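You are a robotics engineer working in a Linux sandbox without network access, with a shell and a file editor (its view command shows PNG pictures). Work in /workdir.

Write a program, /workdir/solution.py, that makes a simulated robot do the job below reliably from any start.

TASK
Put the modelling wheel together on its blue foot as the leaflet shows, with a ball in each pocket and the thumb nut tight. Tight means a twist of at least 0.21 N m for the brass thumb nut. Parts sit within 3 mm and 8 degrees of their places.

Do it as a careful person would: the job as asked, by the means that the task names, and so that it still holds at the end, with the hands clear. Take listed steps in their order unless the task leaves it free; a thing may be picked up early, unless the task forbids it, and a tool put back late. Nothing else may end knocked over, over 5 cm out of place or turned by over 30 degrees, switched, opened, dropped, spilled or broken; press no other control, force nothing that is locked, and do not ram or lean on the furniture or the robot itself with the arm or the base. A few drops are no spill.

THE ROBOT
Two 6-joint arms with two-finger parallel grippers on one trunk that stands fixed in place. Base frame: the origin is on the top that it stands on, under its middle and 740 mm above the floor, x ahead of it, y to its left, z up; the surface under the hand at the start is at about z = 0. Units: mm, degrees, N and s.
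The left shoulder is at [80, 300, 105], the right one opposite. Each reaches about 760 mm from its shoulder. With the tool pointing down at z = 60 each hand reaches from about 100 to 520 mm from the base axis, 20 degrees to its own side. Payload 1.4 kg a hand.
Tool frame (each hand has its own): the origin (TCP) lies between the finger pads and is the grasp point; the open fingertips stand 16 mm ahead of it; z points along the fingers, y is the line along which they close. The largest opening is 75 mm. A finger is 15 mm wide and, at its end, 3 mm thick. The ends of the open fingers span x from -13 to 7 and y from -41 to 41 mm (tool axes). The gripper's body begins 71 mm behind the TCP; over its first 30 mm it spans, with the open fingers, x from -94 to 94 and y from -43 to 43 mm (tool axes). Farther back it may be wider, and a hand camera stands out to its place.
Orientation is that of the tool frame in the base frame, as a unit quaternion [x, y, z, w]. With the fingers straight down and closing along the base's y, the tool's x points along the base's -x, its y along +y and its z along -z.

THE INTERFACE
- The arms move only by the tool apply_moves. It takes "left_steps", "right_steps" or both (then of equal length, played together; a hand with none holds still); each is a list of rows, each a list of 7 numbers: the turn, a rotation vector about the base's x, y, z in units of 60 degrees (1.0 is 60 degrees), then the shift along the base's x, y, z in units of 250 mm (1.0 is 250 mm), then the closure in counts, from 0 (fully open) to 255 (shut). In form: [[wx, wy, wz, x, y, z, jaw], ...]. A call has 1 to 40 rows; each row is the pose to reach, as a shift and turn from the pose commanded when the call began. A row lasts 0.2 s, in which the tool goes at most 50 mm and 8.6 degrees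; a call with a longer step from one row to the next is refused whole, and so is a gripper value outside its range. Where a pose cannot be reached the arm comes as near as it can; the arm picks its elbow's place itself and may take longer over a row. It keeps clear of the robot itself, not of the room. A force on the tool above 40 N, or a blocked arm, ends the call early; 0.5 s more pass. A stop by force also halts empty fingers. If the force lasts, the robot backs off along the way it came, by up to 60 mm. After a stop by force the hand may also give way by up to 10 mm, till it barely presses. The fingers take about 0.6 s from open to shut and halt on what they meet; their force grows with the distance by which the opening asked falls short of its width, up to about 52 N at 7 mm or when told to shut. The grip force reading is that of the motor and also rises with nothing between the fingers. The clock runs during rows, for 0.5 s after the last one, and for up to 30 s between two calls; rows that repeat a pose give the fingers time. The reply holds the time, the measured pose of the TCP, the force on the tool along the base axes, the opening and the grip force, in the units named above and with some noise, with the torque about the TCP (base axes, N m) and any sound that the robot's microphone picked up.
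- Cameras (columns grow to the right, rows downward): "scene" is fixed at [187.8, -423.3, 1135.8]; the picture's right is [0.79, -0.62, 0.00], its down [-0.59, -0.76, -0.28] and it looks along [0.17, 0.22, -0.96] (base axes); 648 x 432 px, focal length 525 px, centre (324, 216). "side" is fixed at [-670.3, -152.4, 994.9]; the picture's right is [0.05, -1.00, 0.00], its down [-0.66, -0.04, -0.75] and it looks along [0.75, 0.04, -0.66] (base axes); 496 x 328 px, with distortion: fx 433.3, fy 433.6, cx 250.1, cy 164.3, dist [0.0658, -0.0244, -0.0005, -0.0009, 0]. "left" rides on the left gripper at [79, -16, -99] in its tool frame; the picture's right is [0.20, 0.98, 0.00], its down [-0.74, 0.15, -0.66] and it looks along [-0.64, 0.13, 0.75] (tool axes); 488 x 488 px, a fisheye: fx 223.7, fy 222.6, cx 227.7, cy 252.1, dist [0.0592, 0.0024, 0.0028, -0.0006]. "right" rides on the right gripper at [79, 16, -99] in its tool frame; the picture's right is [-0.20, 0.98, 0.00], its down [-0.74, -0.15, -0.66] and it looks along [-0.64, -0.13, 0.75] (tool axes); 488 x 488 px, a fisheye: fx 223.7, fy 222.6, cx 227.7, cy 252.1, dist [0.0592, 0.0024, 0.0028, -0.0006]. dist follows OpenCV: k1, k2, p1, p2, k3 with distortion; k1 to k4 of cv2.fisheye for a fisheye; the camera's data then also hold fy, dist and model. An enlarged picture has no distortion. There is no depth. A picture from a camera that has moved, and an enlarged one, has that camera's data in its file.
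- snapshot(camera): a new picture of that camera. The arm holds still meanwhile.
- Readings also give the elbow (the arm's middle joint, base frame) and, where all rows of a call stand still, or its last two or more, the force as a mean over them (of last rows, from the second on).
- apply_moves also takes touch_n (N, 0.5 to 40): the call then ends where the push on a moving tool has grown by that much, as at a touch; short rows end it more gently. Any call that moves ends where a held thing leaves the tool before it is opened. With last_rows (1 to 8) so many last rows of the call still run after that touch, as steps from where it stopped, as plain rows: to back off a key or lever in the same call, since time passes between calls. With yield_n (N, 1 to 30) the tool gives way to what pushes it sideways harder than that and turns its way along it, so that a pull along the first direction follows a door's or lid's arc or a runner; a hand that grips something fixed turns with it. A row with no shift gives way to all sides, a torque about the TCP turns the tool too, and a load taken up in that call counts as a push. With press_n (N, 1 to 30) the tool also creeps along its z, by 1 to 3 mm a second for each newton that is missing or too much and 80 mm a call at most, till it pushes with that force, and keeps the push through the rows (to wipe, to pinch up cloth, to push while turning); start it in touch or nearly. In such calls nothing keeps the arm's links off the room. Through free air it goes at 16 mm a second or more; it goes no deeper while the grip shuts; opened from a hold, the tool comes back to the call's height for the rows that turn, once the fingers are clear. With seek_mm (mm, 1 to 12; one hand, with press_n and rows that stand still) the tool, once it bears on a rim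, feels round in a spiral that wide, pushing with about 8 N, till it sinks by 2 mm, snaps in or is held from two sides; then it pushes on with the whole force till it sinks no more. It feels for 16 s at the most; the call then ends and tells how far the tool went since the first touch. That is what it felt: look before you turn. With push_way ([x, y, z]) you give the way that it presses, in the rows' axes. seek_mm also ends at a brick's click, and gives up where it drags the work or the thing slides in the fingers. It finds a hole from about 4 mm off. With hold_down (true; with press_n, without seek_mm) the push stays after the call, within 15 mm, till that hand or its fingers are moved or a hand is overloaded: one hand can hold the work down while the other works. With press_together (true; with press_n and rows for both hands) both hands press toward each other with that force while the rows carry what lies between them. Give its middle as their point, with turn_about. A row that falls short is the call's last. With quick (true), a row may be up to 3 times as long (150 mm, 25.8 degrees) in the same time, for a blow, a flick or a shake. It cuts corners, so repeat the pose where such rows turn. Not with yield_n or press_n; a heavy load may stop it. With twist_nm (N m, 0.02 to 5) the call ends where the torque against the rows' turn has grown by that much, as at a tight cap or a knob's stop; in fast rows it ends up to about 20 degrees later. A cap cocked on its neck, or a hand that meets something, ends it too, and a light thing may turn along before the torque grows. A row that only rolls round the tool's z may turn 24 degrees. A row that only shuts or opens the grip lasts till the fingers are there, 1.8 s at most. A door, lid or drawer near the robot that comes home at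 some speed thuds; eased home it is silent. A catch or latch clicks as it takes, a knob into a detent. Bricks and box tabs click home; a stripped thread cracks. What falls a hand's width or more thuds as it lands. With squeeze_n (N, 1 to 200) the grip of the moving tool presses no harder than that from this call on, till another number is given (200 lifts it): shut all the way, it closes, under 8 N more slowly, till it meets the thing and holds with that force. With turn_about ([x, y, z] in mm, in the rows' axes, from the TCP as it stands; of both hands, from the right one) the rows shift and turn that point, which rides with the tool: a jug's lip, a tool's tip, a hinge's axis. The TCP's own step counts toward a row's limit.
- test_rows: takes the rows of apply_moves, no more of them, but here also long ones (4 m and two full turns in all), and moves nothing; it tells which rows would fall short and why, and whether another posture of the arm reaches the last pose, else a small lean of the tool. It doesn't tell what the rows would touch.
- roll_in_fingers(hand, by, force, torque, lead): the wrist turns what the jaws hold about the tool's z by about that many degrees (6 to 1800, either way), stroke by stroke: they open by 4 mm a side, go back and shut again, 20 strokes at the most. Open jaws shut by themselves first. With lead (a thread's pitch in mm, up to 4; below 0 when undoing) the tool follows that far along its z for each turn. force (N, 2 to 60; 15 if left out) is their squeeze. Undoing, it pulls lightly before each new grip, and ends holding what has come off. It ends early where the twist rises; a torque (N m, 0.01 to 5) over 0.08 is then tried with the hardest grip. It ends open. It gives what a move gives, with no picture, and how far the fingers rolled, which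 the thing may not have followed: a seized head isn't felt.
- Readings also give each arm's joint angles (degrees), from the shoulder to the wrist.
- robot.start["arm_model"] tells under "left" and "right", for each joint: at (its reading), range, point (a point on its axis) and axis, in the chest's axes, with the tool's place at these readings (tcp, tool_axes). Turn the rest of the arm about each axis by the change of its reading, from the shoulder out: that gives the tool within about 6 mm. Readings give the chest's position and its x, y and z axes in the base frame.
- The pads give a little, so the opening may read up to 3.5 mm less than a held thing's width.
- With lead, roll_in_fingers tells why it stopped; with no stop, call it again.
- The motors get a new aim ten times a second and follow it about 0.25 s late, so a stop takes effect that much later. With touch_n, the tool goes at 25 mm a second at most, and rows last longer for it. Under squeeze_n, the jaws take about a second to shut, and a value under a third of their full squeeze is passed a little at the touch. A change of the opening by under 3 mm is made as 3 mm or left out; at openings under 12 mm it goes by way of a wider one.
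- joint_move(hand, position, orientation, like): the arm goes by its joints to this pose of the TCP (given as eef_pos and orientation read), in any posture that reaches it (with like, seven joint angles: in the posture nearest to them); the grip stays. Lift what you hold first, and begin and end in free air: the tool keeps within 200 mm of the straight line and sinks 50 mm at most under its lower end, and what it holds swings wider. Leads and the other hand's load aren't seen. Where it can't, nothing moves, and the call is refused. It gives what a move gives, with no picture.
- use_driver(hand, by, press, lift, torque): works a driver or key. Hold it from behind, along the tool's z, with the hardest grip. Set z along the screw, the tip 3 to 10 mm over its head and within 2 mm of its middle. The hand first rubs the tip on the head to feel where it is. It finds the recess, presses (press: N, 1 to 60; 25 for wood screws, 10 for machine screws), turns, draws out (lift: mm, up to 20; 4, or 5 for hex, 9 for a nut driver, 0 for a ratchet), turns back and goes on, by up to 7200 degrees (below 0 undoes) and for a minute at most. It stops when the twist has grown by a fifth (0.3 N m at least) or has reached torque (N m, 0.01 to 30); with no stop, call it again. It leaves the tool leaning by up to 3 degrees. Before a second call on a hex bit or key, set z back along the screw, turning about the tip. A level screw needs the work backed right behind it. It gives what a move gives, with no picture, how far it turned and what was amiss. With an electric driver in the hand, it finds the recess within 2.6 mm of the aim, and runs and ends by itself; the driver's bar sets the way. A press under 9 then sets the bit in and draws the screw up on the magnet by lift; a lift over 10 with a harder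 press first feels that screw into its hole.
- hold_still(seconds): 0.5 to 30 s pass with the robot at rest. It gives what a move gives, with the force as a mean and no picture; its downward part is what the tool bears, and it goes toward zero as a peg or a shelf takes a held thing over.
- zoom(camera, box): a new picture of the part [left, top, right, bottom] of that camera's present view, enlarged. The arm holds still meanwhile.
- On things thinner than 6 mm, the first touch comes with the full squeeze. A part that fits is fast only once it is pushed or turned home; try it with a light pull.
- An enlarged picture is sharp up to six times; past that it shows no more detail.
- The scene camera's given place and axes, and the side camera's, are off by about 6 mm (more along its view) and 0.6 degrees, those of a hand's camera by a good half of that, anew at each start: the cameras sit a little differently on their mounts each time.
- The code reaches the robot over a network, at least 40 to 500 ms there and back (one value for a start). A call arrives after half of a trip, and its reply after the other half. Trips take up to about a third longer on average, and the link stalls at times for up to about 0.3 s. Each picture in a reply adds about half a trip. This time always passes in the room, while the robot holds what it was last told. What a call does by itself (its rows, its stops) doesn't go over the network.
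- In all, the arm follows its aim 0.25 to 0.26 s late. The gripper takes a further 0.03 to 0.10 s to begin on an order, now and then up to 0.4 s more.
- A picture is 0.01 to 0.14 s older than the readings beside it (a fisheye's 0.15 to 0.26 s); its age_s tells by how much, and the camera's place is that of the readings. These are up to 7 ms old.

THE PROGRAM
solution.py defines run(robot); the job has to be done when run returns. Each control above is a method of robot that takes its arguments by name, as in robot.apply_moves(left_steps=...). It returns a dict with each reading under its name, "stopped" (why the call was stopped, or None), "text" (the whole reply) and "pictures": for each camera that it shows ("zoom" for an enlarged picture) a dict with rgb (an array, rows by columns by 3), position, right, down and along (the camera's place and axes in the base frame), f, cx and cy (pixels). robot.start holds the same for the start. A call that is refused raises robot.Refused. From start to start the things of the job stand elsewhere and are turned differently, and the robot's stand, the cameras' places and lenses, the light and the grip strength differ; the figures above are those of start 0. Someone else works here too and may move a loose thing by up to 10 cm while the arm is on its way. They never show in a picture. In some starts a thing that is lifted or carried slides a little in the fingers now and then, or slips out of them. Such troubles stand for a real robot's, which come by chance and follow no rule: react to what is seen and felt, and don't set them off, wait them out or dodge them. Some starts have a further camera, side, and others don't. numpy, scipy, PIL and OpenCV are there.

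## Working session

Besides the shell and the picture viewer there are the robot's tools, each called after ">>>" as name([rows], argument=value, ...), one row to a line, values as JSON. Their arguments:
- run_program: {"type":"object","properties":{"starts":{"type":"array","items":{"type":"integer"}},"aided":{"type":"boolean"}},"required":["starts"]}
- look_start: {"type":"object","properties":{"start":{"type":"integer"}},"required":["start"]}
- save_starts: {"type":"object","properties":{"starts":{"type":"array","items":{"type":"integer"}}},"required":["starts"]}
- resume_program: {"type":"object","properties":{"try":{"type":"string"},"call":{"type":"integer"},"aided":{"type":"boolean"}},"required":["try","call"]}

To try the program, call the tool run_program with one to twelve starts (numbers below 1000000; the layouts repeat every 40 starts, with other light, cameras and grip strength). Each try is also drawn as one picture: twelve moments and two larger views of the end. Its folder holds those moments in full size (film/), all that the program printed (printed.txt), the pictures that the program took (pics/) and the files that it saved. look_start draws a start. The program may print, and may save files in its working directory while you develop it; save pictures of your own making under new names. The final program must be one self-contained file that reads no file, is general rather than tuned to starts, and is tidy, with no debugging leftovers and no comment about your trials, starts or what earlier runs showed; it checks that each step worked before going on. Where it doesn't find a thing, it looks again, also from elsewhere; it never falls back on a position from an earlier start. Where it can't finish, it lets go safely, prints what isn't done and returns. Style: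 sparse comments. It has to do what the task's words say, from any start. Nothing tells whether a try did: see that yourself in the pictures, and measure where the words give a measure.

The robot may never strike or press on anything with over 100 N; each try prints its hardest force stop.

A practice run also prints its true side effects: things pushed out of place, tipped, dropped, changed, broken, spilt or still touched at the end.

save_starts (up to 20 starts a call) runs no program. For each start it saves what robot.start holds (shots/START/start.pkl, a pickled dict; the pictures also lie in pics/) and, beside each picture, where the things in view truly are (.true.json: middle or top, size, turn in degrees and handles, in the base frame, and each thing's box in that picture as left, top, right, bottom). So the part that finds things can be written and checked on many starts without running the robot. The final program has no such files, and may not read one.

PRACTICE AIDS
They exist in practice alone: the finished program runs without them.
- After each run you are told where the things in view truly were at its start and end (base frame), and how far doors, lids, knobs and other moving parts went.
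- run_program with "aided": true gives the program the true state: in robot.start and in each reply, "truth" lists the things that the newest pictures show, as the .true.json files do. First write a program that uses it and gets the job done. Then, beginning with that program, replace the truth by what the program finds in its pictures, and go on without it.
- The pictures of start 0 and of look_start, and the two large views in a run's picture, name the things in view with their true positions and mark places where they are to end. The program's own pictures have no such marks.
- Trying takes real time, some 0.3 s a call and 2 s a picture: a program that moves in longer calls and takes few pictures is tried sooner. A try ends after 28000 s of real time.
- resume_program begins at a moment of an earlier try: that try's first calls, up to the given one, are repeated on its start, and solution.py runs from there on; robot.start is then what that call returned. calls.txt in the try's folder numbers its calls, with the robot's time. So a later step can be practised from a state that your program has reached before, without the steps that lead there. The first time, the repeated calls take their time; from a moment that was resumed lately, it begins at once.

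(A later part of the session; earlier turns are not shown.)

```bash
cd /workdir && cat src/a_base.py src/b_vision.py
```

```text
import itertools

import cv2
import numpy as np
from scipy.spatial import ConvexHull

UP = np.array([0.0, 0.0, 1.0])
HANDS = ("right", "left")


class Trouble(Exception):
    """A step did not work; its weight tells how much of the program's patience that uses up."""

    def __init__(self, text, weight=1):
        super().__init__(text)
        self.weight = weight


# ---------------------------------------------------------------- geometry

def unit(v):
    v = np.asarray(v, float)
    return v / (np.linalg.norm(v, axis=-1, keepdims=True) + 1e-12)


def norm(v):
    return float(np.linalg.norm(v))


def rot(vec):
    return cv2.Rodrigues(np.asarray(vec, float).reshape(3))[0]


def rotvec(R):
    w = np.array([R[2, 1] - R[1, 2], R[0, 2] - R[2, 0], R[1, 0] - R[0, 1]]) / 2
    c = (np.trace(R[:3, :3]) - 1) / 2
    if c < -0.9:
        return cv2.Rodrigues(np.ascontiguousarray(R[:3, :3]))[0].ravel()
    return unit(w) * np.arctan2(norm(w), c)


def turn(axis, degrees):
    return rot(np.eye(3)["xyz".index(axis)] * np.radians(degrees))


def swing(a, b):
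    """The shortest rotation that takes direction a to direction b."""
    w = np.cross(unit(a), unit(b))
    return rot(unit(w) * np.arctan2(norm(w), unit(a) @ unit(b)))


def angle(a, b):
    return float(np.degrees(np.arccos(np.clip(unit(a) @ unit(b), -1, 1))))


def pose(p=(0, 0, 0), R=None):
    T = np.eye(4)
    T[:3, 3] = p
    if R is not None:
        T[:3, :3] = R
    return T


def inv(T):
    return pose(-T[:3, :3].T @ T[:3, 3], T[:3, :3].T)


def apply(T, pts):
    return np.asarray(pts, float) @ T[:3, :3].T + T[:3, 3]


def shifted(T, d):
    return pose(T[:3, 3] + d, T[:3, :3])


def small(v):
    return pose(v[:3], rot(v[3:6]))


def between(A, B, t):
    w = rotvec(B[:3, :3] @ A[:3, :3].T)
    return pose(A[:3, 3] + t * (B[:3, 3] - A[:3, 3]), rot(t * w) @ A[:3, :3])


def apart(A, B):
    return norm(A[:3, 3] - B[:3, 3]), np.degrees(norm(rotvec(B[:3, :3] @ A[:3, :3].T)))


# ---------------------------------------------------------------- arm kinematics

MOUNT = {"right": np.array([60.0, -300.0, 0.0]), "left": np.array([60.0, 300.0, 0.0])}
LINKS = np.array([[0, 0, 0], [20, 0, 105], [0, 0, 264], [245, 0, 60], [0, 0, -74], [0, 0, 0]], float)
AXES = np.array([[0, 0, 1], [0, 1, 0], [0, 1, 0], [0, 1, 0], [-1, 0, 0], [0, 0, -1]], float)
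DOWNWARD = np.diag([-1.0, 1.0, -1.0])
FLANGE = pose([-44, 0, -166.3], DOWNWARD)
LIMITS = np.radians([[-145, 145], [-80, 115], [-62, 82], [-175, -3], [-85, 85], [-116, 116]])


def frames(hand, q):
    T, out = pose(MOUNT[hand]), []
    for link, axis, a in zip(LINKS, AXES, q):
        T = T @ pose(link, rot(axis * a))
        out.append(T)
    return out + [T @ FLANGE]


def fk(hand, q):
    return frames(hand, q)[-1]


def ik(hand, T):
    F = T @ inv(FLANGE)
    w = F[:3, 3] - MOUNT[hand]
    q1 = np.arctan2(w[1], w[0])
    R = rot([0, 0, -q1]) @ F[:3, :3]
    q5 = np.arcsin(np.clip(R[1, 2], -1, 1))
    q6 = -np.arctan2(R[1, 0], R[1, 1])
    lean = np.arctan2(R[0, 2], R[2, 2])
    x = np.hypot(w[0], w[1]) + 74 * np.sin(lean) - 20
    z = w[2] + 74 * np.cos(lean) - 105
    upper, fore, d = 264.0, np.hypot(245, 60), np.hypot(x, z)
    q2 = np.arctan2(x, z) - np.arccos(np.clip((upper ** 2 + d * d - fore ** 2) / (2 * upper * d), -1, 1))
    q3 = np.arccos(np.clip((d * d - upper ** 2 - fore ** 2) / (2 * upper * fore), -1, 1)) - np.arctan2(245, 60)
    return np.array([q1, q2, q3, lean - q2 - q3, q5, q6])


def slack(q):
    """Degrees left to each joint's nearer limit."""
    return np.degrees(np.minimum(q - LIMITS[:, 0], LIMITS[:, 1] - q))


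def tool_axes(heading, lean=0.0, roll=0.0):
    """Fingers down, leaning outward toward the heading, then rolled about themselves."""
    return turn("z", heading) @ turn("y", -lean) @ turn("z", roll) @ DOWNWARD


def bearing(hand, p):
    return float(np.degrees(np.arctan2(p[1] - MOUNT[hand][1], p[0] - MOUNT[hand][0])))


def read_pose(reply, hand):
    q = unit(reply[hand + "_orientation"])
    return pose(reply[hand + "_eef_pos"], rot(unit(q[:3]) * 2 * np.arctan2(norm(q[:3]), q[3])))


def camera_mount(hand):
    s = 1 if hand == "right" else -1
    right, along = unit([-0.2029 * s, 0.9792, 0]), unit([-0.6428, -0.1332 * s, 0.7544])
    down = unit(np.cross(along, right))
    return pose([79.1, 16.2 * s, -98.8], np.column_stack([right, down, np.cross(right, down)]))


def camera_pose(pic):
    u, _, vt = np.linalg.svd(np.column_stack([pic["right"], pic["down"], pic["along"]]))
    return pose(pic["position"], u @ vt)


def lens_pixels(pic, xy):
    """Pixels in a camera's plain picture for undistorted image-plane points."""
    x, y = np.asarray(xy, float).T
    r = np.hypot(x, y) + 1e-9
    k = pic.get("dist")
    if k is not None and pic.get("model") == "fisheye":
        t = np.arctan(r)
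        g = t * (1 + k[0] * t ** 2 + k[1] * t ** 4 + k[2] * t ** 6 + k[3] * t ** 8) / r
        x, y = x * g, y * g
    elif k is not None:
        g = 1 + k[0] * r ** 2 + k[1] * r ** 4 + k[4] * r ** 6
        x, y = (x * g + 2 * k[2] * x * y + k[3] * (r * r + 2 * x * x),
                y * g + k[2] * (r * r + 2 * y * y) + 2 * k[3] * x * y)
    return np.column_stack([pic["f"] * x + pic["cx"], pic.get("fy", pic["f"]) * y + pic["cy"]])


# ---------------------------------------------------------------- pictures

class View:
    """An undistorted picture with its camera pose and a mask of what the hand covers."""

    def __init__(self, rgb, f, centre, C, covers=()):
        self.rgb, self.f, self.centre, self.C, self.covers = rgb, f, np.array(centre, float), C, covers
        self.img = cv2.GaussianBlur(rgb.astype(np.float32), (0, 0), 0.8)
        self.cache = {}
        free = np.ones(rgb.shape[:2], np.uint8)
        for pts in covers:
            corners = np.clip(self.project(pts), -2e4, 2e4).astype(np.int32)
            cv2.fillConvexPoly(free, cv2.convexHull(corners), 0)
        free[[0, -1]] = free[:, [0, -1]] = 0
        self.free = cv2.erode(free, np.ones((7, 7), np.uint8)).astype(np.float32)

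    @property
    def eye(self):
        return self.C[:3, 3]

    def project(self, Y):
        return self.f * Y[..., :2] / np.maximum(Y[..., 2:], 1) + self.centre - 0.5

    def px(self, X):
        return self.project((X - self.eye) @ self.C[:3, :3])

    def on_plane(self, uv, z):
        xy = (np.asarray(uv, float) + 0.5 - self.centre) / self.f
        d = np.concatenate([xy, np.ones_like(xy[..., :1])], -1) @ self.C[:3, :3].T
        return self.eye + d * (z - self.eye[2]) / np.minimum(d[..., 2:], -1e-3)

    def density(self, p):
        """Pixels per mm at a point."""
        return self.f / max((p - self.eye) @ self.C[:3, 2], 20)

    def shrunk(self, factor):
        n = int(round(3 * np.log2(min(factor, 1))))
        if n == 0:
            return self
        if n not in self.cache:
            k = max(2 ** (n / 3), 0.1)
            rgb = cv2.resize(self.rgb.astype(np.float32), None, fx=k, fy=k, interpolation=cv2.INTER_AREA)
            self.cache[n] = View(rgb, self.f * k, self.centre * k, self.C, self.covers)
        self.cache[n].C = self.C
        return self.cache[n]

    def shows(self, X):
        return sample(self.free, self.px(X)) > 0.5

    def colours(self, X):
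        return sample(self.img, self.px(X))[self.shows(X)]

    def field(self):
        """Edge directions as doubled angles, saturated and spread over a few pixels."""
        if "field" not in self.cache:
            g = np.log(self.img + 15)
            gx, gy = cv2.Sobel(g, -1, 1, 0) / 8, cv2.Sobel(g, -1, 0, 1) / 8
            a, b = (gx * gx - gy * gy).sum(2), (2 * gx * gy).sum(2)
            F = np.dstack([a, b]) * (self.free / (np.hypot(a, b) + 0.05 ** 2))[..., None]
            self.cache["field"] = cv2.GaussianBlur(F, (0, 0), 1.3) * self.free[..., None]
        return self.cache["field"]

    def noise(self):
        if "noise" not in self.cache:
            self.cache["noise"] = float(np.percentile(np.linalg.norm(np.diff(self.img[::4], axis=1), axis=2), 35))
        return self.cache["noise"]


def sample(img, uv):
    flat = np.clip(uv.reshape(-1, 2), -1e4, 1e4).astype(np.float32)
    n = len(flat)
    grid = np.vstack([flat, np.zeros((1000 - n % 1000, 2), np.float32)]).reshape(-1, 1000, 2)
    out = cv2.remap(img, grid, None, cv2.INTER_LINEAR, borderMode=cv2.BORDER_REPLICATE)
    return out.reshape((-1,) + img.shape[2:])[:n].reshape(uv.shape[:-1] + img.shape[2:])


# ---------------------------------------------------------------- shapes of the things

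def ring(r, z=0.0, n=16, x=0.0, y=0.0):
    a = np.arange(n) * 2 * np.pi / n
    return np.column_stack([x + r * np.cos(a), y + r * np.sin(a), np.full(n, float(z))])


class Shape:
    """Edges of a thing: rims (r, z, count, x, y), flanks (r, z0, z1, count) and lines (a, b, count).
    Its bulk is upright cylinders, the solids (r, z0, z1, x, y), and the convex hull of the corners."""

    def __init__(self, radius, height, grain, rims=(), flanks=(), lines=(), solids=(), corners=(), sphere=False):
        self.radius, self.height, self.grain, self.sphere = radius, height, grain, sphere
        self.rims, self.flanks, self.solids, self.corners = list(rims), list(flanks), list(solids), list(corners)
        self.flip = pose(UP * height, turn("x", 180))
        self.planes = np.unique(ConvexHull(corners).equations.round(3), axis=0) if corners else None
        self.points = [ring(*r) for r in rims] + [np.linspace(a, b, n + 2)[1:-1] for a, b, n in lines]
        self.tangents = [np.cross(UP, ring(1, 0, r[2])) for r in rims]
        self.tangents += [np.tile(unit(np.subtract(b, a)), (n, 1)) for a, b, n in lines]

    def room(self, P, r=0.0, steep=1.0):
        """Room left round balls of radius r at the points P; room over a flat top counts steep times."""
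        gaps = [np.maximum(np.linalg.norm(P[..., :2] - (c or 0), axis=-1) - radius - r,
                           steep * (np.maximum(P[..., 2] - z1, z0 - P[..., 2]) - r))
                for radius, z0, z1, *c in self.solids]
        if self.corners:
            gaps.append(np.max([(P @ e[:3] + e[3] - r) * (steep if e[2] > 0.9 else 1) for e in self.planes], 0))
        return np.min(gaps, 0)

    def hides(self, P, eye):
        d = eye - P
        dz = np.where(np.abs(d[:, 2]) < 1e-6, 1e-6, d[:, 2])
        hidden = np.zeros(len(P), bool)
        for r, z0, z1, *c in self.solids:
            xy = P[:, :2] - (c or 0)
            ta, tb = (z0 + 0.1 - P[:, 2]) / dz, (z1 - 0.1 - P[:, 2]) / dz
            lo, hi = np.maximum(np.minimum(ta, tb), 0), np.minimum(np.maximum(ta, tb), 1)
            t = np.clip(-(xy * d[:, :2]).sum(1) / ((d[:, :2] ** 2).sum(1) + 1e-9), lo, hi)
            hidden |= (hi > lo) & (np.linalg.norm(xy + t[:, None] * d[:, :2], axis=1) < r - 0.1)
        return hidden

    def edges(self, eye):
        if self.sphere:
            r, ray = self.radius, eye - UP * self.radius
            d, R = norm(ray), swing(UP, ray)
            P = ring(r * np.sqrt(max(1 - (r / d) ** 2, 0)), r * r / d, 48)
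            return P @ R.T + UP * r, np.cross(UP, P / r) @ R.T
        P, D = list(self.points), list(self.tangents)
        for r, z0, z1, n in self.flanks:
            for side in (1, -1) if norm(eye[:2]) > 2 * r else ():
                a = np.arctan2(eye[1], eye[0]) + side * np.arccos(r / norm(eye[:2]))
                P.append([r * np.cos(a), r * np.sin(a), 0] + np.outer(np.linspace(z0, z1, n), UP))
                D.append(np.tile(UP, (n, 1)))
        P, D = np.vstack(P), np.vstack(D)
        keep = ~self.hides(P, eye)
        return P[keep], D[keep]

    def hulls(self, T, pad=0.0):
        parts = [np.vstack([ring(r + pad, z0, 32, *c), ring(r + pad, z1, 32, *c)]) for r, z0, z1, *c in self.solids]
        if self.corners:
            parts.append(self.corners + pad * np.sign(self.corners) * [1, 1, 0])
        return [apply(T, part) for part in parts]


def outline(corners, n):
    return [(a, b, n) for a, b in zip(corners, corners[1:] + corners[:1])]


POCKETS = ring(44, 0, 6)
BOARD = [(112.5 * x, 117.5 * y, 14) for x, y in ((-1, -1), (1, -1), (1, 1), (-1, 1))]
PAGE = [(-210, -96.5, 0), (210, -96.5, 0), (210, 44, 265), (-210, 44, 265)]
SPINDLE_TOP = 88.0
SEAT = {"cage": 22.0, "ball": 22.0, "plate": 42.0, "collar": 66.3, "nut": 75.2, "top": 50.0}
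SHAPES = {
    "foot": Shape(78, 88, 2.0, [(61, 21.7, 80), (46, 22.1, 60), (42, 22.1, 60), (77.6, 8, 60), (2.9, 88, 8)],
                  [(5.9, 26, 62, 10), (3.5, 70, 85, 4)],
                  solids=[(77.6, 0, 8), (65, 0, 18), (61, 0, 21.7), (5.9, 0, 67), (2.9, 0, 88)]),
    "cage": Shape(60, 19, 2.0, [(60, 7, 100), (6.4, 19, 16), (15.6, 18.7, 20)]
                  + [(9.93, 7, 20, x, y) for x, y, _ in POCKETS], [(16, 9, 17, 3)],
                  solids=[(60, 3, 7), (15.6, 0, 18.7)]),
    "plate": Shape(68, 24, 2.5, [(67.7, 7.5, 120), (6.2, 24, 20), (19.6, 23, 24)], [(20, 10, 21, 4)],
                   solids=[(67.7, 0, 7.5), (19.6, 0, 23)]),
    "top": Shape(90, 95, 3.0, [(89.7, 11.5, 130), (26.8, 12, 40), (11, 95, 14)],
                 [(26.8, 14, 42, 8), (13.3, 58, 88, 10)],
                 solids=[(89.7, 0, 11.5), (26.8, 0, 47), (13, 0, 92), (11, 0, 95)]),
    "nut": Shape(15.5, 12, 1.3, [(15.3, 12, 56), (4.22, 12, 16), (4.22, 0, 16), (15.3, 0, 56)], [(15.3, 1.5, 10.5, 6)],
                 solids=[(15.3, 0, 12)]),
    "collar": Shape(14, 9, 1.3, [(14, 8.5, 56), (14, 0.5, 56)], [(14, 1.5, 7.5, 5)], solids=[(14, 0.5, 8.5)]),
    "ball": Shape(10, 20, 1.0, solids=[(10, 0, 20)], sphere=True),
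    "board": Shape(163, 14, 3.0, [(6.3, 14, 14, x, y) for x in (-27.5, 22.5, 72.5) for y in (-47.5, -92.5)],
                   lines=outline(BOARD, 30), corners=BOARD + [(x, y, 0) for x, y, _ in BOARD],
                   solids=[(3.5, 14, 26, -82.5, 2.5), (3.5, 14, 26, -82.5, -67.5), (5.5, 14, 26, 37.5, 47.5)]),
    "leaflet": Shape(232, 265, 5.0, lines=outline(PAGE, 50), corners=PAGE + [(-210, 96.5, 0), (210, 96.5, 0)]),
}


def stack(kinds, pockets, filled):
    """The shape of the foot with these parts on it: a ball in each filled pocket, a thin pin for each empty one."""
    rims, flanks = [], []
    solids = [((9.5, 22, 42) if full else (1, 22, 35)) + (x, y)
              for (x, y, _), full in zip(pockets, filled) if "cage" in kinds]
    for kind in ["foot", *kinds]:
        part, z = SHAPES[kind], SEAT.get(kind, 0)
        rims += [(r, h + z, n) for r, h, n, *off_axis in part.rims if not off_axis]
        flanks += [(r, a + z, b + z, n) for r, a, b, n in part.flanks]
        solids += [(r, a + z, b + z) for r, a, b in part.solids]
    return Shape(78, max(s[2] for s in solids), 2.0, rims, flanks, solids=solids)


# ---------------------------------------------------------------- fitting shapes to edges

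class Fit:
    """A fitted pose, the share of its edges in view, and the shares of those that were found and that were sharp."""

    def __init__(self, T, seen=0.0, quality=0.0, sharpness=0.0, info=None):
        self.T, self.seen, self.quality, self.sharpness, self.info = T, seen, quality, sharpness, info

    @property
    def p(self):
        return self.T[:3, 3]

    @property
    def merit(self):
        return self.quality * self.seen ** 0.3


def model_edges(view, shape, T):
    P, D = shape.edges(apply(inv(T), view.eye))
    X = apply(T, P)
    uv = view.px(X)
    t = unit(view.px(X + 0.1 * D @ T[:3, :3].T) - uv)
    return X, uv, np.column_stack([t[:, 1], -t[:, 0]])


def find_edges(view, uv, n, reach, rising=False):
    """Offset along each normal to the best nearby edge, and that edge's strength."""
    s = np.arange(-np.ceil(reach) - 1, np.ceil(reach) + 1.01, 0.5)
    t = np.column_stack([-n[:, 1], n[:, 0]])[:, None]
    a, b, c = (sample(view.img, uv[:, None] + s[None, :, None] * n[:, None] + k * t) for k in (-1.5, 0, 1.5))
    step = ((a + b + c)[:, 2:] - (a + b + c)[:, :-2]) / 3
    g = np.maximum(step.sum(2) / 1.7, 0) if rising else np.linalg.norm(step, axis=2)
    mid, s = g[:, 1:-1], s[2:-2]
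    peak = (mid >= g[:, :-2]) & (mid > g[:, 2:]) & (mid > max(1.0, 1.3 * view.noise()))
    peak &= np.linalg.norm(a - c, axis=2)[:, 2:-2] / 3 < 0.45 * mid
    score = peak * np.sqrt(mid) * np.exp(-0.5 * (s / (0.6 * reach)) ** 2)
    i, k, found = score.argmax(1), np.arange(len(uv)), score.max(1) > 0
    lo, top, hi = g[k, i], g[k, i + 1], g[k, i + 2]
    return (s[i] + 0.25 * (lo - hi) / np.minimum(lo - 2 * top + hi, -1e-6)) * found, top * found


def refine(view, shape, T, sigma, prior=None, reach=None, rising=False):
    """Pull a pose onto the picture's edges; sigma (mm, degrees) ties it to the prior pose."""
    prior = T if prior is None else prior
    tie = np.diag(1 / np.square(np.r_[sigma[:3], np.radians(sigma[3:])]))
    view = view.shrunk(4.5 / view.density(T[:3, 3]))
    first = max((reach or 2 * shape.grain) * view.density(T[:3, 3]), 3)
    for width in np.r_[first, np.geomspace(first, 2, 5), 2]:
        X, uv, n = model_edges(view, shape, T)
        shown = view.shows(X)
        if shown.sum() < 12:
            return Fit(T)
        X, uv, n = X[shown], uv[shown], n[shown]
        e, strength = find_edges(view, uv, n, width, rising)
        Y = apply(inv(view.C), X)
        g = np.column_stack([n, -(n * Y[:, :2]).sum(1) / Y[:, 2]]) * (view.f / Y[:, 2:]) @ view.C[:3, :3].T
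        J = np.hstack([g, np.cross(X - T[:3, 3], g)])
        back = np.r_[prior[:3, 3] - T[:3, 3], rotvec(prior[:3, :3] @ T[:3, :3].T)]
        d = np.zeros(6)
        for c in np.array([0.6, 0.5, 0.35, 0.3]) * width:
            w = strength / (strength + 4) / (1 + ((e - J @ d) / c) ** 2) ** 2 / (4 + c * c)
            info = J.T @ (J * w[:, None])
            d = np.linalg.solve(info + tie, J.T @ (w * e) + tie @ back)
        T = pose(T[:3, 3] + d[:3], rot(d[3:]) @ T[:3, :3])
    strength = strength * (np.abs(e - J @ d) < 1.1)
    return Fit(T, shown.mean(), np.mean(strength > 0), np.minimum(strength / (6 + 2 * view.noise()), 1).mean(), info)


def spread(span, step):
    a = np.arange(-int(span / step), int(span / step) + 1) * step
    x, y = np.meshgrid(a, a)
    keep = np.hypot(x, y) <= span + 1e-6
    return np.column_stack([x[keep], y[keep], np.zeros(keep.sum())])


def search(view, shape, guesses, shifts, sigma, keep=4, thorough=False):
    """Slide each guessed pose over the shifts, refine the best matches and return them, best first.
    A thorough search starts afresh round a poor fit, which may have caught on a neighbouring edge."""
    if len(shifts) == 0:
        return []
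    middle = shifts.mean(0)
    coarse = view.shrunk(1.6 / shape.grain / view.density(guesses[0][:3, 3] + middle))
    matches = []
    for T in guesses:
        X, _, n = model_edges(coarse, shape, shifted(T, middle))
        pick = np.unique(np.linspace(0, len(X) - 1, 90).astype(int))
        X, n = X[pick] - middle, n[pick]
        doubled = np.column_stack([n[:, 0] ** 2 - n[:, 1] ** 2, 2 * n[:, 0] * n[:, 1]])
        Y = apply(inv(view.C), X).astype(np.float32) + (shifts @ view.C[:3, :3]).astype(np.float32)[:, None]
        score = np.einsum("ijk,jk->i", sample(coarse.field(), coarse.project(Y)), doubled) / len(X)
        for _ in range(keep):
            i = score.argmax()
            if score[i] > 0.03:
                matches.append((score[i], shifted(T, shifts[i])))
            score[np.linalg.norm(shifts - shifts[i], axis=1) < 1.9 * shape.grain] = 0
    matches.sort(key=lambda m: -m[0])
    fits = [refine(view, shape, T, sigma) for _, T in matches[:keep]]
    if thorough and fits and max(fit.quality for fit in fits) < 0.8:
        T = matches[np.argmax([fit.merit for fit in fits])][1]
        fits += [refine(view, shape, shifted(T, d), sigma, reach=1.5) for d in spread(7, 2.2)]
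    return sorted(fits, key=lambda fit: -fit.merit)


FINGER = [np.array([[-5.5, 0, 16], [6.8, 0, 16], [6, 3, 15], [-5.5, 3, 15],
                    [7, 0, -12], [6, 8, -12], [-31, 0, -12], [-31, 6, -12]]),
          np.array([[7, 0, -12], [6, 8, -12], [-31, 0, -12], [-31, 6, -12],
                    [8, 0, -66], [8, 29, -66], [-86, 0, -58], [-86, 29, -62]])]
PALM = np.array([[x, y, z] for x in (-90, 10) for y in (-50, 50) for z in (-64, -90)])


def hand_hulls(opening):
    return [(part + [0, opening / 2, 0]) * [1, side, 1] for part in FINGER for side in (1, -1)] + [PALM]


def finger_shape(opening, eye_y):
    """The fingertips' outline as the hand's camera sees it, with the dark side always on the same hand."""
    v = np.array([[-22.47, 0.15, -3.66], [-5.4, -0.03, 14.89], [7.14, -0.06, 14.67], [5.38, 2.07, 15.8],
                  [5.97, 2.57, 14.44], [5.56, 3.15, 13.89], [5.54, 7.75, -12.02], [5.83, 12.93, -25.02]])
    lines = []
    for side in (1, -1):
        p = (v + [0, opening / 2, 0]) * [1, side, 1]
        for a, b, n in [(0, 1, 14), (1, 2, 10), (3, 4, 3), (5, 6, 20), (6, 7, 10)]:
            if b > 2 or opening / 2 - side * eye_y > 8:
                lines.append((p[a], p[b], n) if side > 0 else (p[b], p[a], n))
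    return Shape(40, 16, 1.0, lines=lines)
```

```bash
cd /workdir && cat src/c_arm.py src/d_world.py
```

```text
# ---------------------------------------------------------------- cameras, arms and their calibration

class Link:
    """Calls to the robot, and its latest readings."""

    def __init__(self, robot):
        self.robot, self.last = robot, dict(robot.start)

    def call(self, name, **arguments):
        try:
            reply = getattr(self.robot, name)(**arguments)
        except self.robot.Refused as refusal:
            raise Trouble(f"{name} was refused: {refusal}") from None
        self.last.update(reply)
        return reply


def twists(T):
    """Columns: unit motions along and about a frame's axes, as shift at the origin and turn."""
    R = T[:3, :3]
    return np.block([[R, np.cross(T[:3, 3], R.T).T], [np.zeros((3, 3)), R]])


class Camera:
    """A fixed camera; x is its estimated offset from the given pose."""
    sigma = np.r_[6, 6, 10, np.radians([0.6, 0.6, 0.6])]
    mean = np.zeros(6)
    q = None

    def __init__(self, link, name):
        self.link, self.name, self.x = link, name, self.mean.copy()
        self.lens = link.robot.start["pictures"][name]

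    def eye(self, q=None):
        return camera_pose(self.lens) @ small(self.x)

    def motions(self, q):
        """How the camera moves with x, and how it moves by chance."""
        return twists(self.eye()), np.zeros((6, 1))

    def frame(self, points, q=None):
        """The points' pixels in the camera's plain picture, and which of them lie within it."""
        Y = apply(inv(self.eye(q)), points)
        uv = lens_pixels(self.lens, Y[:, :2] / np.maximum(Y[:, 2:], 1))
        ahead = Y[:, 2] > np.maximum(0.5 * np.hypot(Y[:, 0], Y[:, 1]), 10)
        return uv, ahead & np.all((uv > 0) & (uv < self.lens["rgb"].shape[1::-1]), axis=1)

    def would_show(self, points, covers, q=None):
        C = self.eye(q)
        blank = View(np.zeros((500, 500, 1), np.uint8), 120, (250, 250), C, [apply(inv(C), hull) for hull in covers])
        return blank.shows(points) & self.frame(points, q)[1]

    def view(self, points, covers=()):
        """An enlarged picture of the points; covers are the hulls of what stands in the way."""
        uv, inside = self.frame(np.linspace(points.mean(0), points, 8).reshape(-1, 3))
        uv = uv[inside]
        if len(uv) < 3 or np.ptp(uv, axis=0).min() < 12:
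            raise Trouble(f"the {self.name} camera does not see the place")
        box = [float(v) for v in (*uv.min(0), *uv.max(0))]
        pic = self.link.call("zoom", camera=self.name, box=box)["pictures"]["zoom"]
        C = self.eye()
        return View(pic["rgb"], pic["f"], (pic["cx"], pic["cy"]), C, [apply(inv(C), hull) for hull in covers])


LINK_WEIGHT = np.array([0, 1.2, 1.0, 0.47, 0.4, 0.7]) * 9.81e-3
LINK_MIDDLE = np.array([[0, 0, 0], [0, 0, 132], [122, 0, 54], [0, 0, -55], [0, 0, -5], [-10, 0, -70]], float)


def joint_axes(F):
    F = np.array(F[:6])
    return F[:, :3, 3], np.einsum("ijk,ik->ij", F[:, :3, :3], AXES)


def gravity(hand, q):
    F = frames(hand, q)
    origins, axes = joint_axes(F)
    middles = np.array([apply(T, c) for T, c in zip(F, LINK_MIDDLE)])
    moments = np.einsum("ij,ijk->ik", np.triu(np.tile(LINK_WEIGHT, (6, 1))), middles - origins[:, None])
    return axes[:, 1] * moments[:, 0] - axes[:, 0] * moments[:, 1]


def finger_points():
    points = []
    for z in (16, 12, 8, 3, -3, -10, -18, -27, -38, -50, -62):
        far, thick = -5.5 - 0.97 * (16 - z), np.interp(-z, [-16, 12, 62], [3, 8, 28])
        for x in np.linspace(far, 6.5, 1 + int((6.5 - far) / (4 + (16 - z) / 8))):
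            points += [(x, 0, z), (x, thick, z)]
    return np.array(points)


FINGER_POINTS = finger_points()


class Arm(Camera):
    """An arm and its camera. q is the joints as read; x tells how the true pose differs from that:
    shift and turn of the base, joint offsets, sag per N m, and shift and turn of the tool."""
    sigma = np.r_[12, 12, 6, np.radians([0.5, 0.7, 0.7, 0.5, 1, 1, 3.5, 1.5, 1.5, 0.001, 0.03, 0.07, 0.25, 1, 0.5]),
                  1.5, 1.5, 1.5, np.radians([0.6, 0.6, 1.5])]
    mean = np.radians(np.r_[0, 0, 0, 0, -0.7, np.zeros(8), 0.03, 0.12, 0.3, 1.8, np.zeros(7)])

    def __init__(self, link, name):
        super().__init__(link, name)
        self.mount, self.jaw, self.held, self.grip = camera_mount(name), 0, None, None

    def read(self, what):
        return np.array(self.link.last[f"{self.name}_{what}"], float)

    @property
    def q(self):
        return ik(self.name, read_pose(self.link.last, self.name))

    @property
    def opening(self):
        return float(self.read("opening"))

    @property
    def tool(self):
        return self.frames(self.q)[-1]

    def base(self):
        return pose(MOUNT[self.name]) @ small(self.x) @ pose(-MOUNT[self.name])

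    def bend(self, q):
        return self.x[6:12] + self.x[12:18] * gravity(self.name, q)

    def frames_as_read(self, q):
        return np.array(frames(self.name, q))

    def frames(self, q):
        F = self.base() @ self.frames_as_read(q + self.bend(q))
        F[-1] = F[-1] @ small(self.x[18:])
        return F

    def joints(self, T):
        """The joint readings at which the tool truly has this pose; they may be out of range."""
        bent = ik(self.name, inv(self.base()) @ T @ inv(small(self.x[18:])))
        return bent - self.bend(bent - self.x[6:12])

    def eye(self, q=None):
        return self.frames(self.q if q is None else q)[-1] @ self.mount

    def motions(self, q):
        F = self.frames(q)
        origins, axes = joint_axes(F)
        J = np.hstack([np.cross(origins, axes), axes]).T
        by_x = np.hstack([twists(pose(MOUNT[self.name])), J, J * gravity(self.name, q), twists(F[-1])])
        return by_x, J * np.radians([0.12, 0.08, 0.08, 0.12, 0.2, 0.2])

    def capsules(self, F):
        shoulder, elbow, wrist = F[1:4, :3, 3]
        crook, motor = apply(F[2], [45, 0, 62]), apply(F[3], [62, 0, -74])
        lens = apply(F[-1] @ self.mount, [0, 0, -9])
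        body, stalk, *palm = apply(F[-1], [[-44, 0, -112], [-10, 0, -125], [-72, -28, -80], [-72, 28, -80],
                                           [-12, -28, -80], [-12, 28, -80]])
        return [(F[0, :3, 3], shoulder, 46), (shoulder, elbow, 36), (elbow, crook, 50), (crook, wrist, 38),
                (wrist, motor, 38), (wrist, body, 38), (*palm[:2], 22), (*palm[2:], 22), (stalk, lens, 9),
                (lens, lens, 17)]

    def hand_points(self, opening, load=None):
        """Points on the fingers, and on a load given as (shape, pose), in the tool's frame."""
        points = [(FINGER_POINTS + [0, opening / 2, 0]) * [1, side, 1] for side in (1, -1)]
        if load:
            shape, grip = load
            points += shape.hulls(grip) + [apply(grip, spread(shape.radius, 10))]
        return np.vstack(points)

    def load(self):
        return self.held and (self.held.shape, self.grip)

    def covers(self, T, with_load=True):
        hulls = [apply(T, hull) for hull in hand_hulls(self.opening)]
        return hulls + (self.held.shape.hulls(T @ self.grip, 1) if self.held and with_load else [])

    def play(self, poses, **options):
        """Send poses, as read, as rows relative to the first; tells whether a touch or twist ended the move."""
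        for i in range(0, len(poses) - 1, 40):
            A = poses[i]
            rows = [np.r_[np.degrees(rotvec(T[:3, :3] @ A[:3, :3].T)) / 60, (T[:3, 3] - A[:3, 3]) / 250,
                          self.jaw].tolist() for T in poses[i + 1:i + 41]]
            stopped = self.link.call("apply_moves", **{self.name + "_steps": rows}, **options)["stopped"]
            if stopped and ("left the tool" in stopped or not {"touch_n", "twist_nm"} & set(options)):
                raise Trouble(stopped)
            if stopped:
                return True
        return False

    def follow(self, poses, rest=1, **options):
        """Move through true tool poses."""
        poses = [self.tool, *poses] + [poses[-1]] * rest
        return self.play([fk(self.name, self.joints(T)) for T in poses], **options)

    def line(self, goal, pace=12.0, **options):
        T = self.tool
        mm, degrees = apart(T, goal)
        n = 1 + int(max(mm / pace, degrees / 5))
        return self.follow([between(T, goal, (k + 1) / n) for k in range(n)], **options)

    def shift(self, d, pace=12.0, **options):
        return self.line(shifted(self.tool, d), pace, **options)

    def settle(self, goal, within=0.5, tries=3):
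        for _ in range(tries):
            off = (goal[:3, 3] - self.tool[:3, 3]) * [1, 1, 0.7]
            if norm(off) < within and apart(self.tool, goal)[1] < 0.7:
                return
            self.line(goal, 6)

    def open(self, width):
        self.jaw = int(np.clip(round((75 - width) / 0.294), 0, 255))
        self.play([np.eye(4)] * 3)

    def shut(self, squeeze=200):
        self.jaw = 255
        self.play([np.eye(4)] * 4, squeeze_n=squeeze)

    def find_fingers(self):
        """Learn from the fingertips' outline where the camera truly sits on the hand."""
        self.open(46)
        w, sigma = self.opening / 2 + 22, [4, 4, 4, 0.4, 0.4, 0.4]
        view = self.view(apply(self.tool, [[14, -w, 26], [14, w, 26], [-6, 0, -30]]))
        view.C = nominal = camera_mount(self.name)
        shape = finger_shape(self.opening, nominal[1, 3])
        rough = search(view, shape, [pose(nominal[:3, 2] * d) for d in range(-12, 13, 4)],
                       spread(13, 0.8) @ nominal[:3, :3].T, sigma, 6)
        fits = [refine(view, shape, fit.T, sigma, pose(), 1.0, rising=True) for fit in rough]
        fit = max(fits, key=lambda f: f.quality, default=None)
        if fit and fit.quality > 0.7:
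            self.mount = inv(fit.T) @ nominal
            return True
        return False


class Mark:
    """A place where a thing was seen at rest."""
    mean = np.zeros(6)

    def __init__(self, T, sigma):
        self.guess, self.sigma, self.x = T, np.r_[sigma[:3], np.radians(sigma[3:])], np.zeros(6)

    @property
    def T(self):
        return pose(self.guess[:3, 3] + self.x[:3], rot(self.x[3:]) @ self.guess[:3, :3])


class Sighting:
    def __init__(self, camera, view, fit, radius, mark):
        self.camera, self.q, self.mark = camera, camera.q, mark
        self.relative, self.info = inv(view.C) @ fit.T, fit.info
        depth = np.r_[(fit.p - view.eye) * 0.12 / radius, 0, 0, 0]
        self.noise = np.outer(depth, depth) + np.diag(np.square([0.2] * 3 + [0.15 / radius] * 2 + [0.05]))

    @property
    def T(self):
        return self.camera.eye(self.q) @ self.relative


def adjust(sightings):
    """Least squares over all sightings, for the errors of arms and cameras and the places of the marks."""
    blocks = list(dict.fromkeys(block for s in sightings for block in (s.camera, s.mark)))
    index = {b: np.arange(end - len(b.x), end) for b, end in zip(blocks, np.cumsum([len(b.x) for b in blocks]))}
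    tie = np.concatenate([b.sigma for b in blocks]) ** -2.0
    terms = []
    for s in sightings:
        by_x, by_chance = (twists(pose(-s.T[:3, 3])) @ J for J in s.camera.motions(s.q))
        W = s.info @ np.linalg.inv(np.eye(6) + (by_chance @ by_chance.T + s.noise) @ s.info)
        terms.append((s, np.hstack([by_x, -np.eye(6)]), W, np.r_[index[s.camera], index[s.mark]]))
    for _ in range(10):
        H, g = np.diag(tie), tie * np.concatenate([b.mean - b.x for b in blocks])
        for s, J, W, i in terms:
            seen, mark = s.T, s.mark.T
            r = np.r_[mark[:3, 3] - seen[:3, 3], rotvec(mark[:3, :3] @ seen[:3, :3].T)]
            JW = J.T @ W / (1 + r @ W @ r / 16)
            H[np.ix_(i, i)] += JW @ J
            g[i] += JW @ r
        step = np.linalg.solve(H, g)
        for b in blocks:
            b.x = b.x + step[index[b]]
        if step @ g < 0.3:
            break


# ---------------------------------------------------------------- finding things by colour and shape

class Paint:
    """A thing's colour as ranges of red/green, blue/green and green, where it shows and where it must end."""

    def __init__(self, ranges, inside, outside, spins=(0,), lighter=9.0):
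        self.ranges, self.inside, self.outside = np.array(ranges), np.vstack(inside), outside
        self.spins, self.lighter = spins, lighter

    def matches(self, rgb):
        r, g, b = np.moveaxis(rgb + 4, -1, 0)
        return np.all([(v > low) & (v < high) for v, (low, high) in zip((r / g, b / g, g), self.ranges)], 0)

    def goes_on(self, own, around):
        """The share of the surroundings that has this colour too and is not much lighter."""
        dark = around[..., 1] < self.lighter * np.median(own[..., 1], -1, keepdims=True)
        return np.mean(self.matches(around) & dark, -1)


BRASS = [(0.97, 2.6), (0, 0.52), (15, 300)]
PALE = [(0.85, 1.24), (0.71, 1.12), (90, 300)]
PAINTS = {
    "foot": Paint([(0.3, 0.9), (1.02, 2), (18, 230)], [ring(72, 12, 24)], ring(50, 22)),
    "cage": Paint(BRASS, [ring(27, 7), ring(56, 7)], ring(75, 7)),
    "plate": Paint(PALE, [ring(35, 8), ring(58, 8)], ring(84, 8)),
    "top": Paint([(1.08, 1.7), (0.34, 0.64), (75, 250)], [ring(55, 12), ring(80, 12)], ring(108, 12)),
    "nut": Paint(BRASS, [ring(6, 12), ring(11, 12)], ring(24, 6)),
    "collar": Paint([(0.7, 1.3), (0.78, 1.4), (0, 100)], [ring(4, 9), ring(10, 9)], ring(23, 4), lighter=1.3),
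    "ball": Paint([(0.88, 1.32), (0.7, 1.15), (50, 300)], [ring(2, 12), ring(4, 12)], ring(18, 10), lighter=0),
    "board": Paint([(0.75, 1.25), (0.8, 1.35), (30, 150)], [ring(50, 14), ring(100, 14), np.multiply(BOARD, 0.88)],
                   np.vstack([np.linspace(a, b, 5) for a, b, _ in outline(BOARD, 0)]) * 1.16, range(0, 90, 6)),
    "leaflet": Paint(PALE, [np.linspace([-190, y, z], [190, y, z], 9) for y, z in ((-88, 16), (-50, 88))],
                     np.vstack([np.linspace([-190, -118, 0], [190, -118, 0], 4), [[-235, -88, 16], [235, -88, 16]] * 2]),
                     range(-180, 1, 6)),
}
SMALL = ("ball", "collar", "nut")


def glints(view, p):
    """Where the picture has small white spots, much brighter than their surroundings."""
    size = 4 * int(np.clip(3.5 * view.density(p), 1, 30)) + 1
    if ("glints", size) not in view.cache:
        pale = view.img.min(2)
        around = cv2.morphologyEx(view.img[..., 1], cv2.MORPH_OPEN, np.ones((size, size), np.uint8))
        bright = pale > np.clip(1.3 * around + 35, 135, 0.5 * around + 140)
        view.cache["glints", size] = np.float32(bright & (pale > 0.72 * view.img.max(2)))
    return view.cache["glints", size]


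def silhouette(view, shape, T):
    """Pixels inside a small thing's outline, and in a band round it."""
    middle = apply(T, UP * shape.height / 2)
    rim = middle + ring(10, 0, 24) @ swing(UP, view.eye - middle).T if shape.sphere else shape.hulls(T)[0]
    centre, rays = view.px(middle), ring(1, 0, 32)[:, :2]
    sides = ConvexHull(view.px(rim) - centre).equations
    edge = rays / np.max(rays @ sides[:, :2].T / -sides[:, 2], axis=1, keepdims=True)
    bands = [np.vstack([centre + k * edge for k in ks]) for ks in (np.sqrt(np.linspace(0.02, 0.75, 12)), (1.25, 1.45))]
    return [uv[sample(view.free, uv) > 0.5] for uv in bands]


def printed(view, T):
    """How well the leaflet's page shows as one: facing the camera, with dark pictures, paler than the table."""
    page = np.linspace(np.linspace(PAGE[0], PAGE[1], 30), np.linspace(PAGE[3], PAGE[2], 30), 30)
    facing = angle(apply(inv(T), view.eye), np.cross(page[0, 1] - page[0, 0], page[1, 0] - page[0, 0])) < 78
    edge = apply(T, [page[1], page[0] - [0, 15, 0]])
    paper, table = sample(view.img, view.px(edge))[:, view.shows(edge).all(0), 2]
    if not facing or len(paper) < 4:
        return 0.0
    dark = np.mean(view.colours(apply(T, page))[:, 2] < 0.6 * np.median(paper))
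    return min(dark / 0.1, 1) * min(np.mean(paper > table + 20) / 0.9, 1)


def belief(view, thing, fit):
    """How well a fit looks like the thing, from 0 to 1."""
    shape, paint = thing.shape, PAINTS[thing.kind]
    if thing.kind == "leaflet":
        return fit.quality * printed(view, fit.T)
    if thing.kind not in SMALL:
        hidden = shape.hides(paint.inside, apply(inv(fit.T), view.eye))
        colours = view.colours(apply(fit.T, paint.inside[~hidden]))
        return fit.quality * min(fit.seen / 0.12, 1) * (paint.matches(colours).sum() >= 0.3 * len(colours))
    inside, outside = silhouette(view, shape, fit.T)
    if len(inside) < 80 or len(outside) < 10:
        return 0.0
    own, around = sample(view.img, inside), sample(view.img, outside)
    painted, close = paint.matches(own).mean(), view.density(fit.p) > 3
    if not shape.sphere:
        strict = 0.35 if close else 1.0
        colour = min(painted / (0.7 * strict), 1) * (1 - strict * paint.goes_on(own, around))
        return (fit.quality + min(fit.sharpness / 0.6, 1)) / 2 * colour
    if close:
        dark, light = np.percentile(own[:, 1], [10, 90]) + 8
        return min(fit.quality + 0.2, 1) * min((light / dark - 1) / 1.5, 1)
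    glint = sample(glints(view, fit.p), inside).mean()
    plain = np.mean(np.abs(np.log((around[:, 1] + 8) / (np.median(around[:, 1]) + 8))) < 0.35)
    return np.minimum([fit.quality + 0.3, painted / 0.55, glint / 0.04, plain / 0.7], 1).prod()


def read_pocket(view, T, centre):
    """For a pocket of the cage at T: 0 if the race's dark track shows through, 1 if a ball glints, else -1."""
    eye, mouth = apply(inv(T), view.eye), centre + spread(8.6, 0.6) + 7 * UP
    P = mouth + (mouth - eye) * 7 / (eye[2] - 7)
    seen = view.shows(apply(T, P)) & ~Shape(16, 68, 1, solids=[(16, 0, 19), (7, 0, 68)]).hides(mouth, eye)
    race = P[seen & (np.linalg.norm((P + mouth)[:, :2] / 2 - centre[:2], axis=1) < 8.6)]
    if len(race) < 0.4 * len(P):
        return -1
    xy = (race - centre)[:, :2]
    shading = np.linalg.qr(np.column_stack([np.ones(len(xy)), xy, xy * xy, xy.prod(1)]))[0]
    tracks = np.clip(np.abs(np.linalg.norm(race, axis=1) - np.linspace(43, 45, 5)[:, None]), 1.25, 2.75)
    patterns = np.vstack([np.log(view.colours(apply(T, race)).mean(1) + 10), tracks])
    grey, *tracks = unit(patterns - patterns @ shading @ shading.T)
    likeness = np.max(tracks @ grey)
    dull, bright = np.percentile(view.colours(apply(T, P[seen])).min(1) + 10, [65, 98])
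    if likeness > 0.75 or seen.mean() > 0.9 and bright < 1.25 * dull:
        return 0
    return 1 if seen.mean() > 0.8 and likeness < 0.62 and bright > 1.6 * dull else -1


def tilted(shape, p, heading, tilt):
    """A disc resting on its rim at the height of p, with its top turned toward the heading."""
    R = turn("z", heading) @ turn("y", tilt)
    middle = p + UP * (shape.radius * np.sin(np.radians(tilt)) + shape.height / 2 * R[2, 2])
    return pose(middle - R[:, 2] * shape.height / 2, R)


def tilt_of(T):
    return angle(T[:3, 2], UP)


def upright(T, z):
    return pose([T[0, 3], T[1, 3], z], swing(T[:3, 2], UP) @ T[:3, :3])


def examine(view, thing, floor, span, thorough=True, may_lean=True):
    """Belief in, and fit of, a thing near its rough pose: flat on its floor or, where that fits badly, tilted."""
    shape, floors = thing.shape, np.unique(floor(thing.middle + spread(20, 10), thing.kind).round())
    spins = {"cage": range(-30, 30, 6), "leaflet": range(-6, 7, 2),
             "board": [a + b for a in range(0, 360, 90) for b in range(-4, 5, 2)]}.get(thing.kind, [0])

    def merit(match):
        sure, fit = match
        unsupported = tilt_of(fit.T) < 4 and abs(floor(fit.p, thing.kind) - fit.p[2]) > 5
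        return sure * fit.seen ** 0.2 * (1 - 0.2 * unsupported)

    def best(poses, wobble):
        guesses = [T @ pose(R=turn("z", a)) for T in poses for a in spins]
        sigma = [span, span, 2 + wobble / 5, wobble, wobble, 8]
        fits = search(view, shape, guesses, spread(span, shape.grain), sigma, 4 if wobble < 1 else 8, thorough)[:8]
        return max(((belief(view, thing, fit), fit) for fit in fits), key=merit, default=(0.0, Fit(thing.T)))

    flat = max((best([upright(thing.T, z)], 0.01 if shape.sphere else 0.7) for z in floors), key=merit)
    if flat[0] > 0.85 or not may_lean or thing.kind not in ("cage", "plate", "collar", "nut"):
        return flat
    tilts = (25, 50, 70, 90) if thing.kind in SMALL else (13,)
    p = np.r_[thing.middle[:2], min(floors)]
    leaning = best([tilted(shape, p, a, t) for a in range(0, 360, 24) for t in tilts], 10)
    return leaning if leaning[0] > flat[0] + 0.06 else flat


def detect(view, kind, spots, floor, most):
    """Things of a kind on or near the spots, as (belief, fit)."""
    shape, paint = SHAPES[kind], PAINTS[kind]
    spots = spots[view.shows(spots)] if kind in SMALL else spots
    if len(spots) == 0:
        return []

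    def score(spin):
        inner, outer = (view.px(spots[:, None] + P @ turn("z", spin).T) for P in (paint.inside, paint.outside))
        own = sample(view.img, inner)
        hit = sample(glints(view, spots.mean(0)), inner) if shape.sphere else paint.matches(own)
        same = np.maximum(paint.goes_on(own, sample(view.img, outer)), 0.6 - 0.6 * sample(view.free, outer).mean(1))
        return np.where(sample(view.free, inner) > 0.5, hit, 0.4 * (kind not in SMALL)).mean(1) - same

    scores = np.array([score(spin) for spin in paint.spins])
    found = []
    for _ in range(max(most, len(paint.spins))):
        a, i = np.unravel_index(scores.argmax(), scores.shape)
        if scores[a, i] < 0.15:
            break
        scores[max(a - 1, 0):a + 2, np.linalg.norm(spots - spots[i], axis=1) < min(shape.radius + 6, 80)] = 0
        guess = Thing(kind, pose(spots[i], turn("z", paint.spins[a])))
        found.append(examine(view, guess, floor, max(7 + shape.radius / 6, shape.radius - 120), False))
    whole = 0.8 if kind in SMALL else 0.3
    return [(sure, fit) for sure, fit in found if sure > 0.45 and fit.seen > whole]


# ---------------------------------------------------------------- what stands on the table

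class Thing:
    def __init__(self, kind, T, finder=None):
        self.kind, self.shape, self.T, self.finder, self.mark = kind, SHAPES[kind], T, finder, None

    @property
    def p(self):
        return self.T[:3, 3]

    @property
    def middle(self):
        return apply(self.T, UP * self.shape.height / 2)

    def room(self, P, r=0.0, steep=1.0):
        return self.shape.room(apply(inv(self.T), P), r, steep)


POST = [(np.zeros(3), 35 * UP, 58), (35 * UP, 85 * UP, 46), (70 * UP, np.array([-240.0, 0, 780]), 28)]
PLINTH = Shape(118, 73, 1, corners=list(itertools.product((-43, 43), (-110, 110), (-1, 73))))


def capsule_room(P, r, capsules):
    gaps = []
    for a, b, radius in capsules:
        t = np.clip((P - a) @ (b - a) / ((b - a) @ (b - a) + 1e-9), 0, 1)
        gaps.append(np.linalg.norm(P - a - t[..., None] * (b - a), axis=-1) - radius - r)
    return np.min(gaps, 0)


def trunk_room(P, r=0.0):
    """Room left to the camera post and the arms' plinths."""
    return np.min([capsule_room(P, r, POST)] + [PLINTH.room(P - mount, r) for mount in MOUNT.values()], 0)


def beads(capsules):
    """Capsules as rows of balls: their middles and radii."""
    return np.vstack([np.linspace(a, b, 6) for a, b, _ in capsules]), np.repeat([c[2] for c in capsules], 6)


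class World:
    """The things that have been found and are not in a hand."""

    def __init__(self):
        self.things, self.wall = [], None

    def all(self, kind):
        return [thing for thing in self.things if thing.kind == kind]

    def one(self, kind):
        return next(iter(self.all(kind)), None)

    def floor(self, P, kind):
        """Height of what a thing of this kind would lie on at the points."""
        P = np.asarray(P, float)
        z = np.zeros(P.shape[:-1])
        for thing in self.things:
            Q = apply(inv(thing.T), P)
            if thing.kind == "board" and kind not in ("foot", "board", "leaflet"):
                z = np.maximum(z, 14 * np.all(np.abs(Q[..., :2]) - 3 < BOARD[2][:2], -1))
            if thing.kind == "foot" and kind == "cage":
                z = np.maximum(z, SEAT[kind] * (np.linalg.norm(Q[..., :2], axis=-1) < 45))
            for r, _, top, *_ in thing.shape.solids if kind in SMALL else ():
                z = np.maximum(z, (thing.p[2] + top) * (r > 50) * (np.linalg.norm(Q[..., :2], axis=-1) < r))
        return z

    def right_way_up(self, thing, T):
        """Both faces of a ring look alike; one that has toppled off the board has its top turned away from it."""
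        hint = unit(T[:3, 3] - self.one("board").p) if thing.finder else thing.T[:3, 2]
        likely = 2 * UP + hint + 0.3 * thing.T[:3, 2]
        return T if T[:3, 2] @ likely > 0 else T @ thing.shape.flip

    def open_table(self, P):
        free = capsule_room(P, 0, POST[:1] + [(p, p, 42) for p in MOUNT.values()]) > 0
        for leaflet in self.all("leaflet"):
            free &= (leaflet.room(P + UP) > 0) & (apply(inv(leaflet.T), P)[:, 1] < 80)
        return free

    def spots(self, kind, centre, span):
        """Places round the centre where a thing of this kind could lie."""
        P = centre * np.array([1, 1, 0]) + spread(span, np.clip(SHAPES[kind].radius / 5, 2.5, 16))
        P[:, 2] = self.floor(P, kind)
        return P[self.open_table(P)]
```

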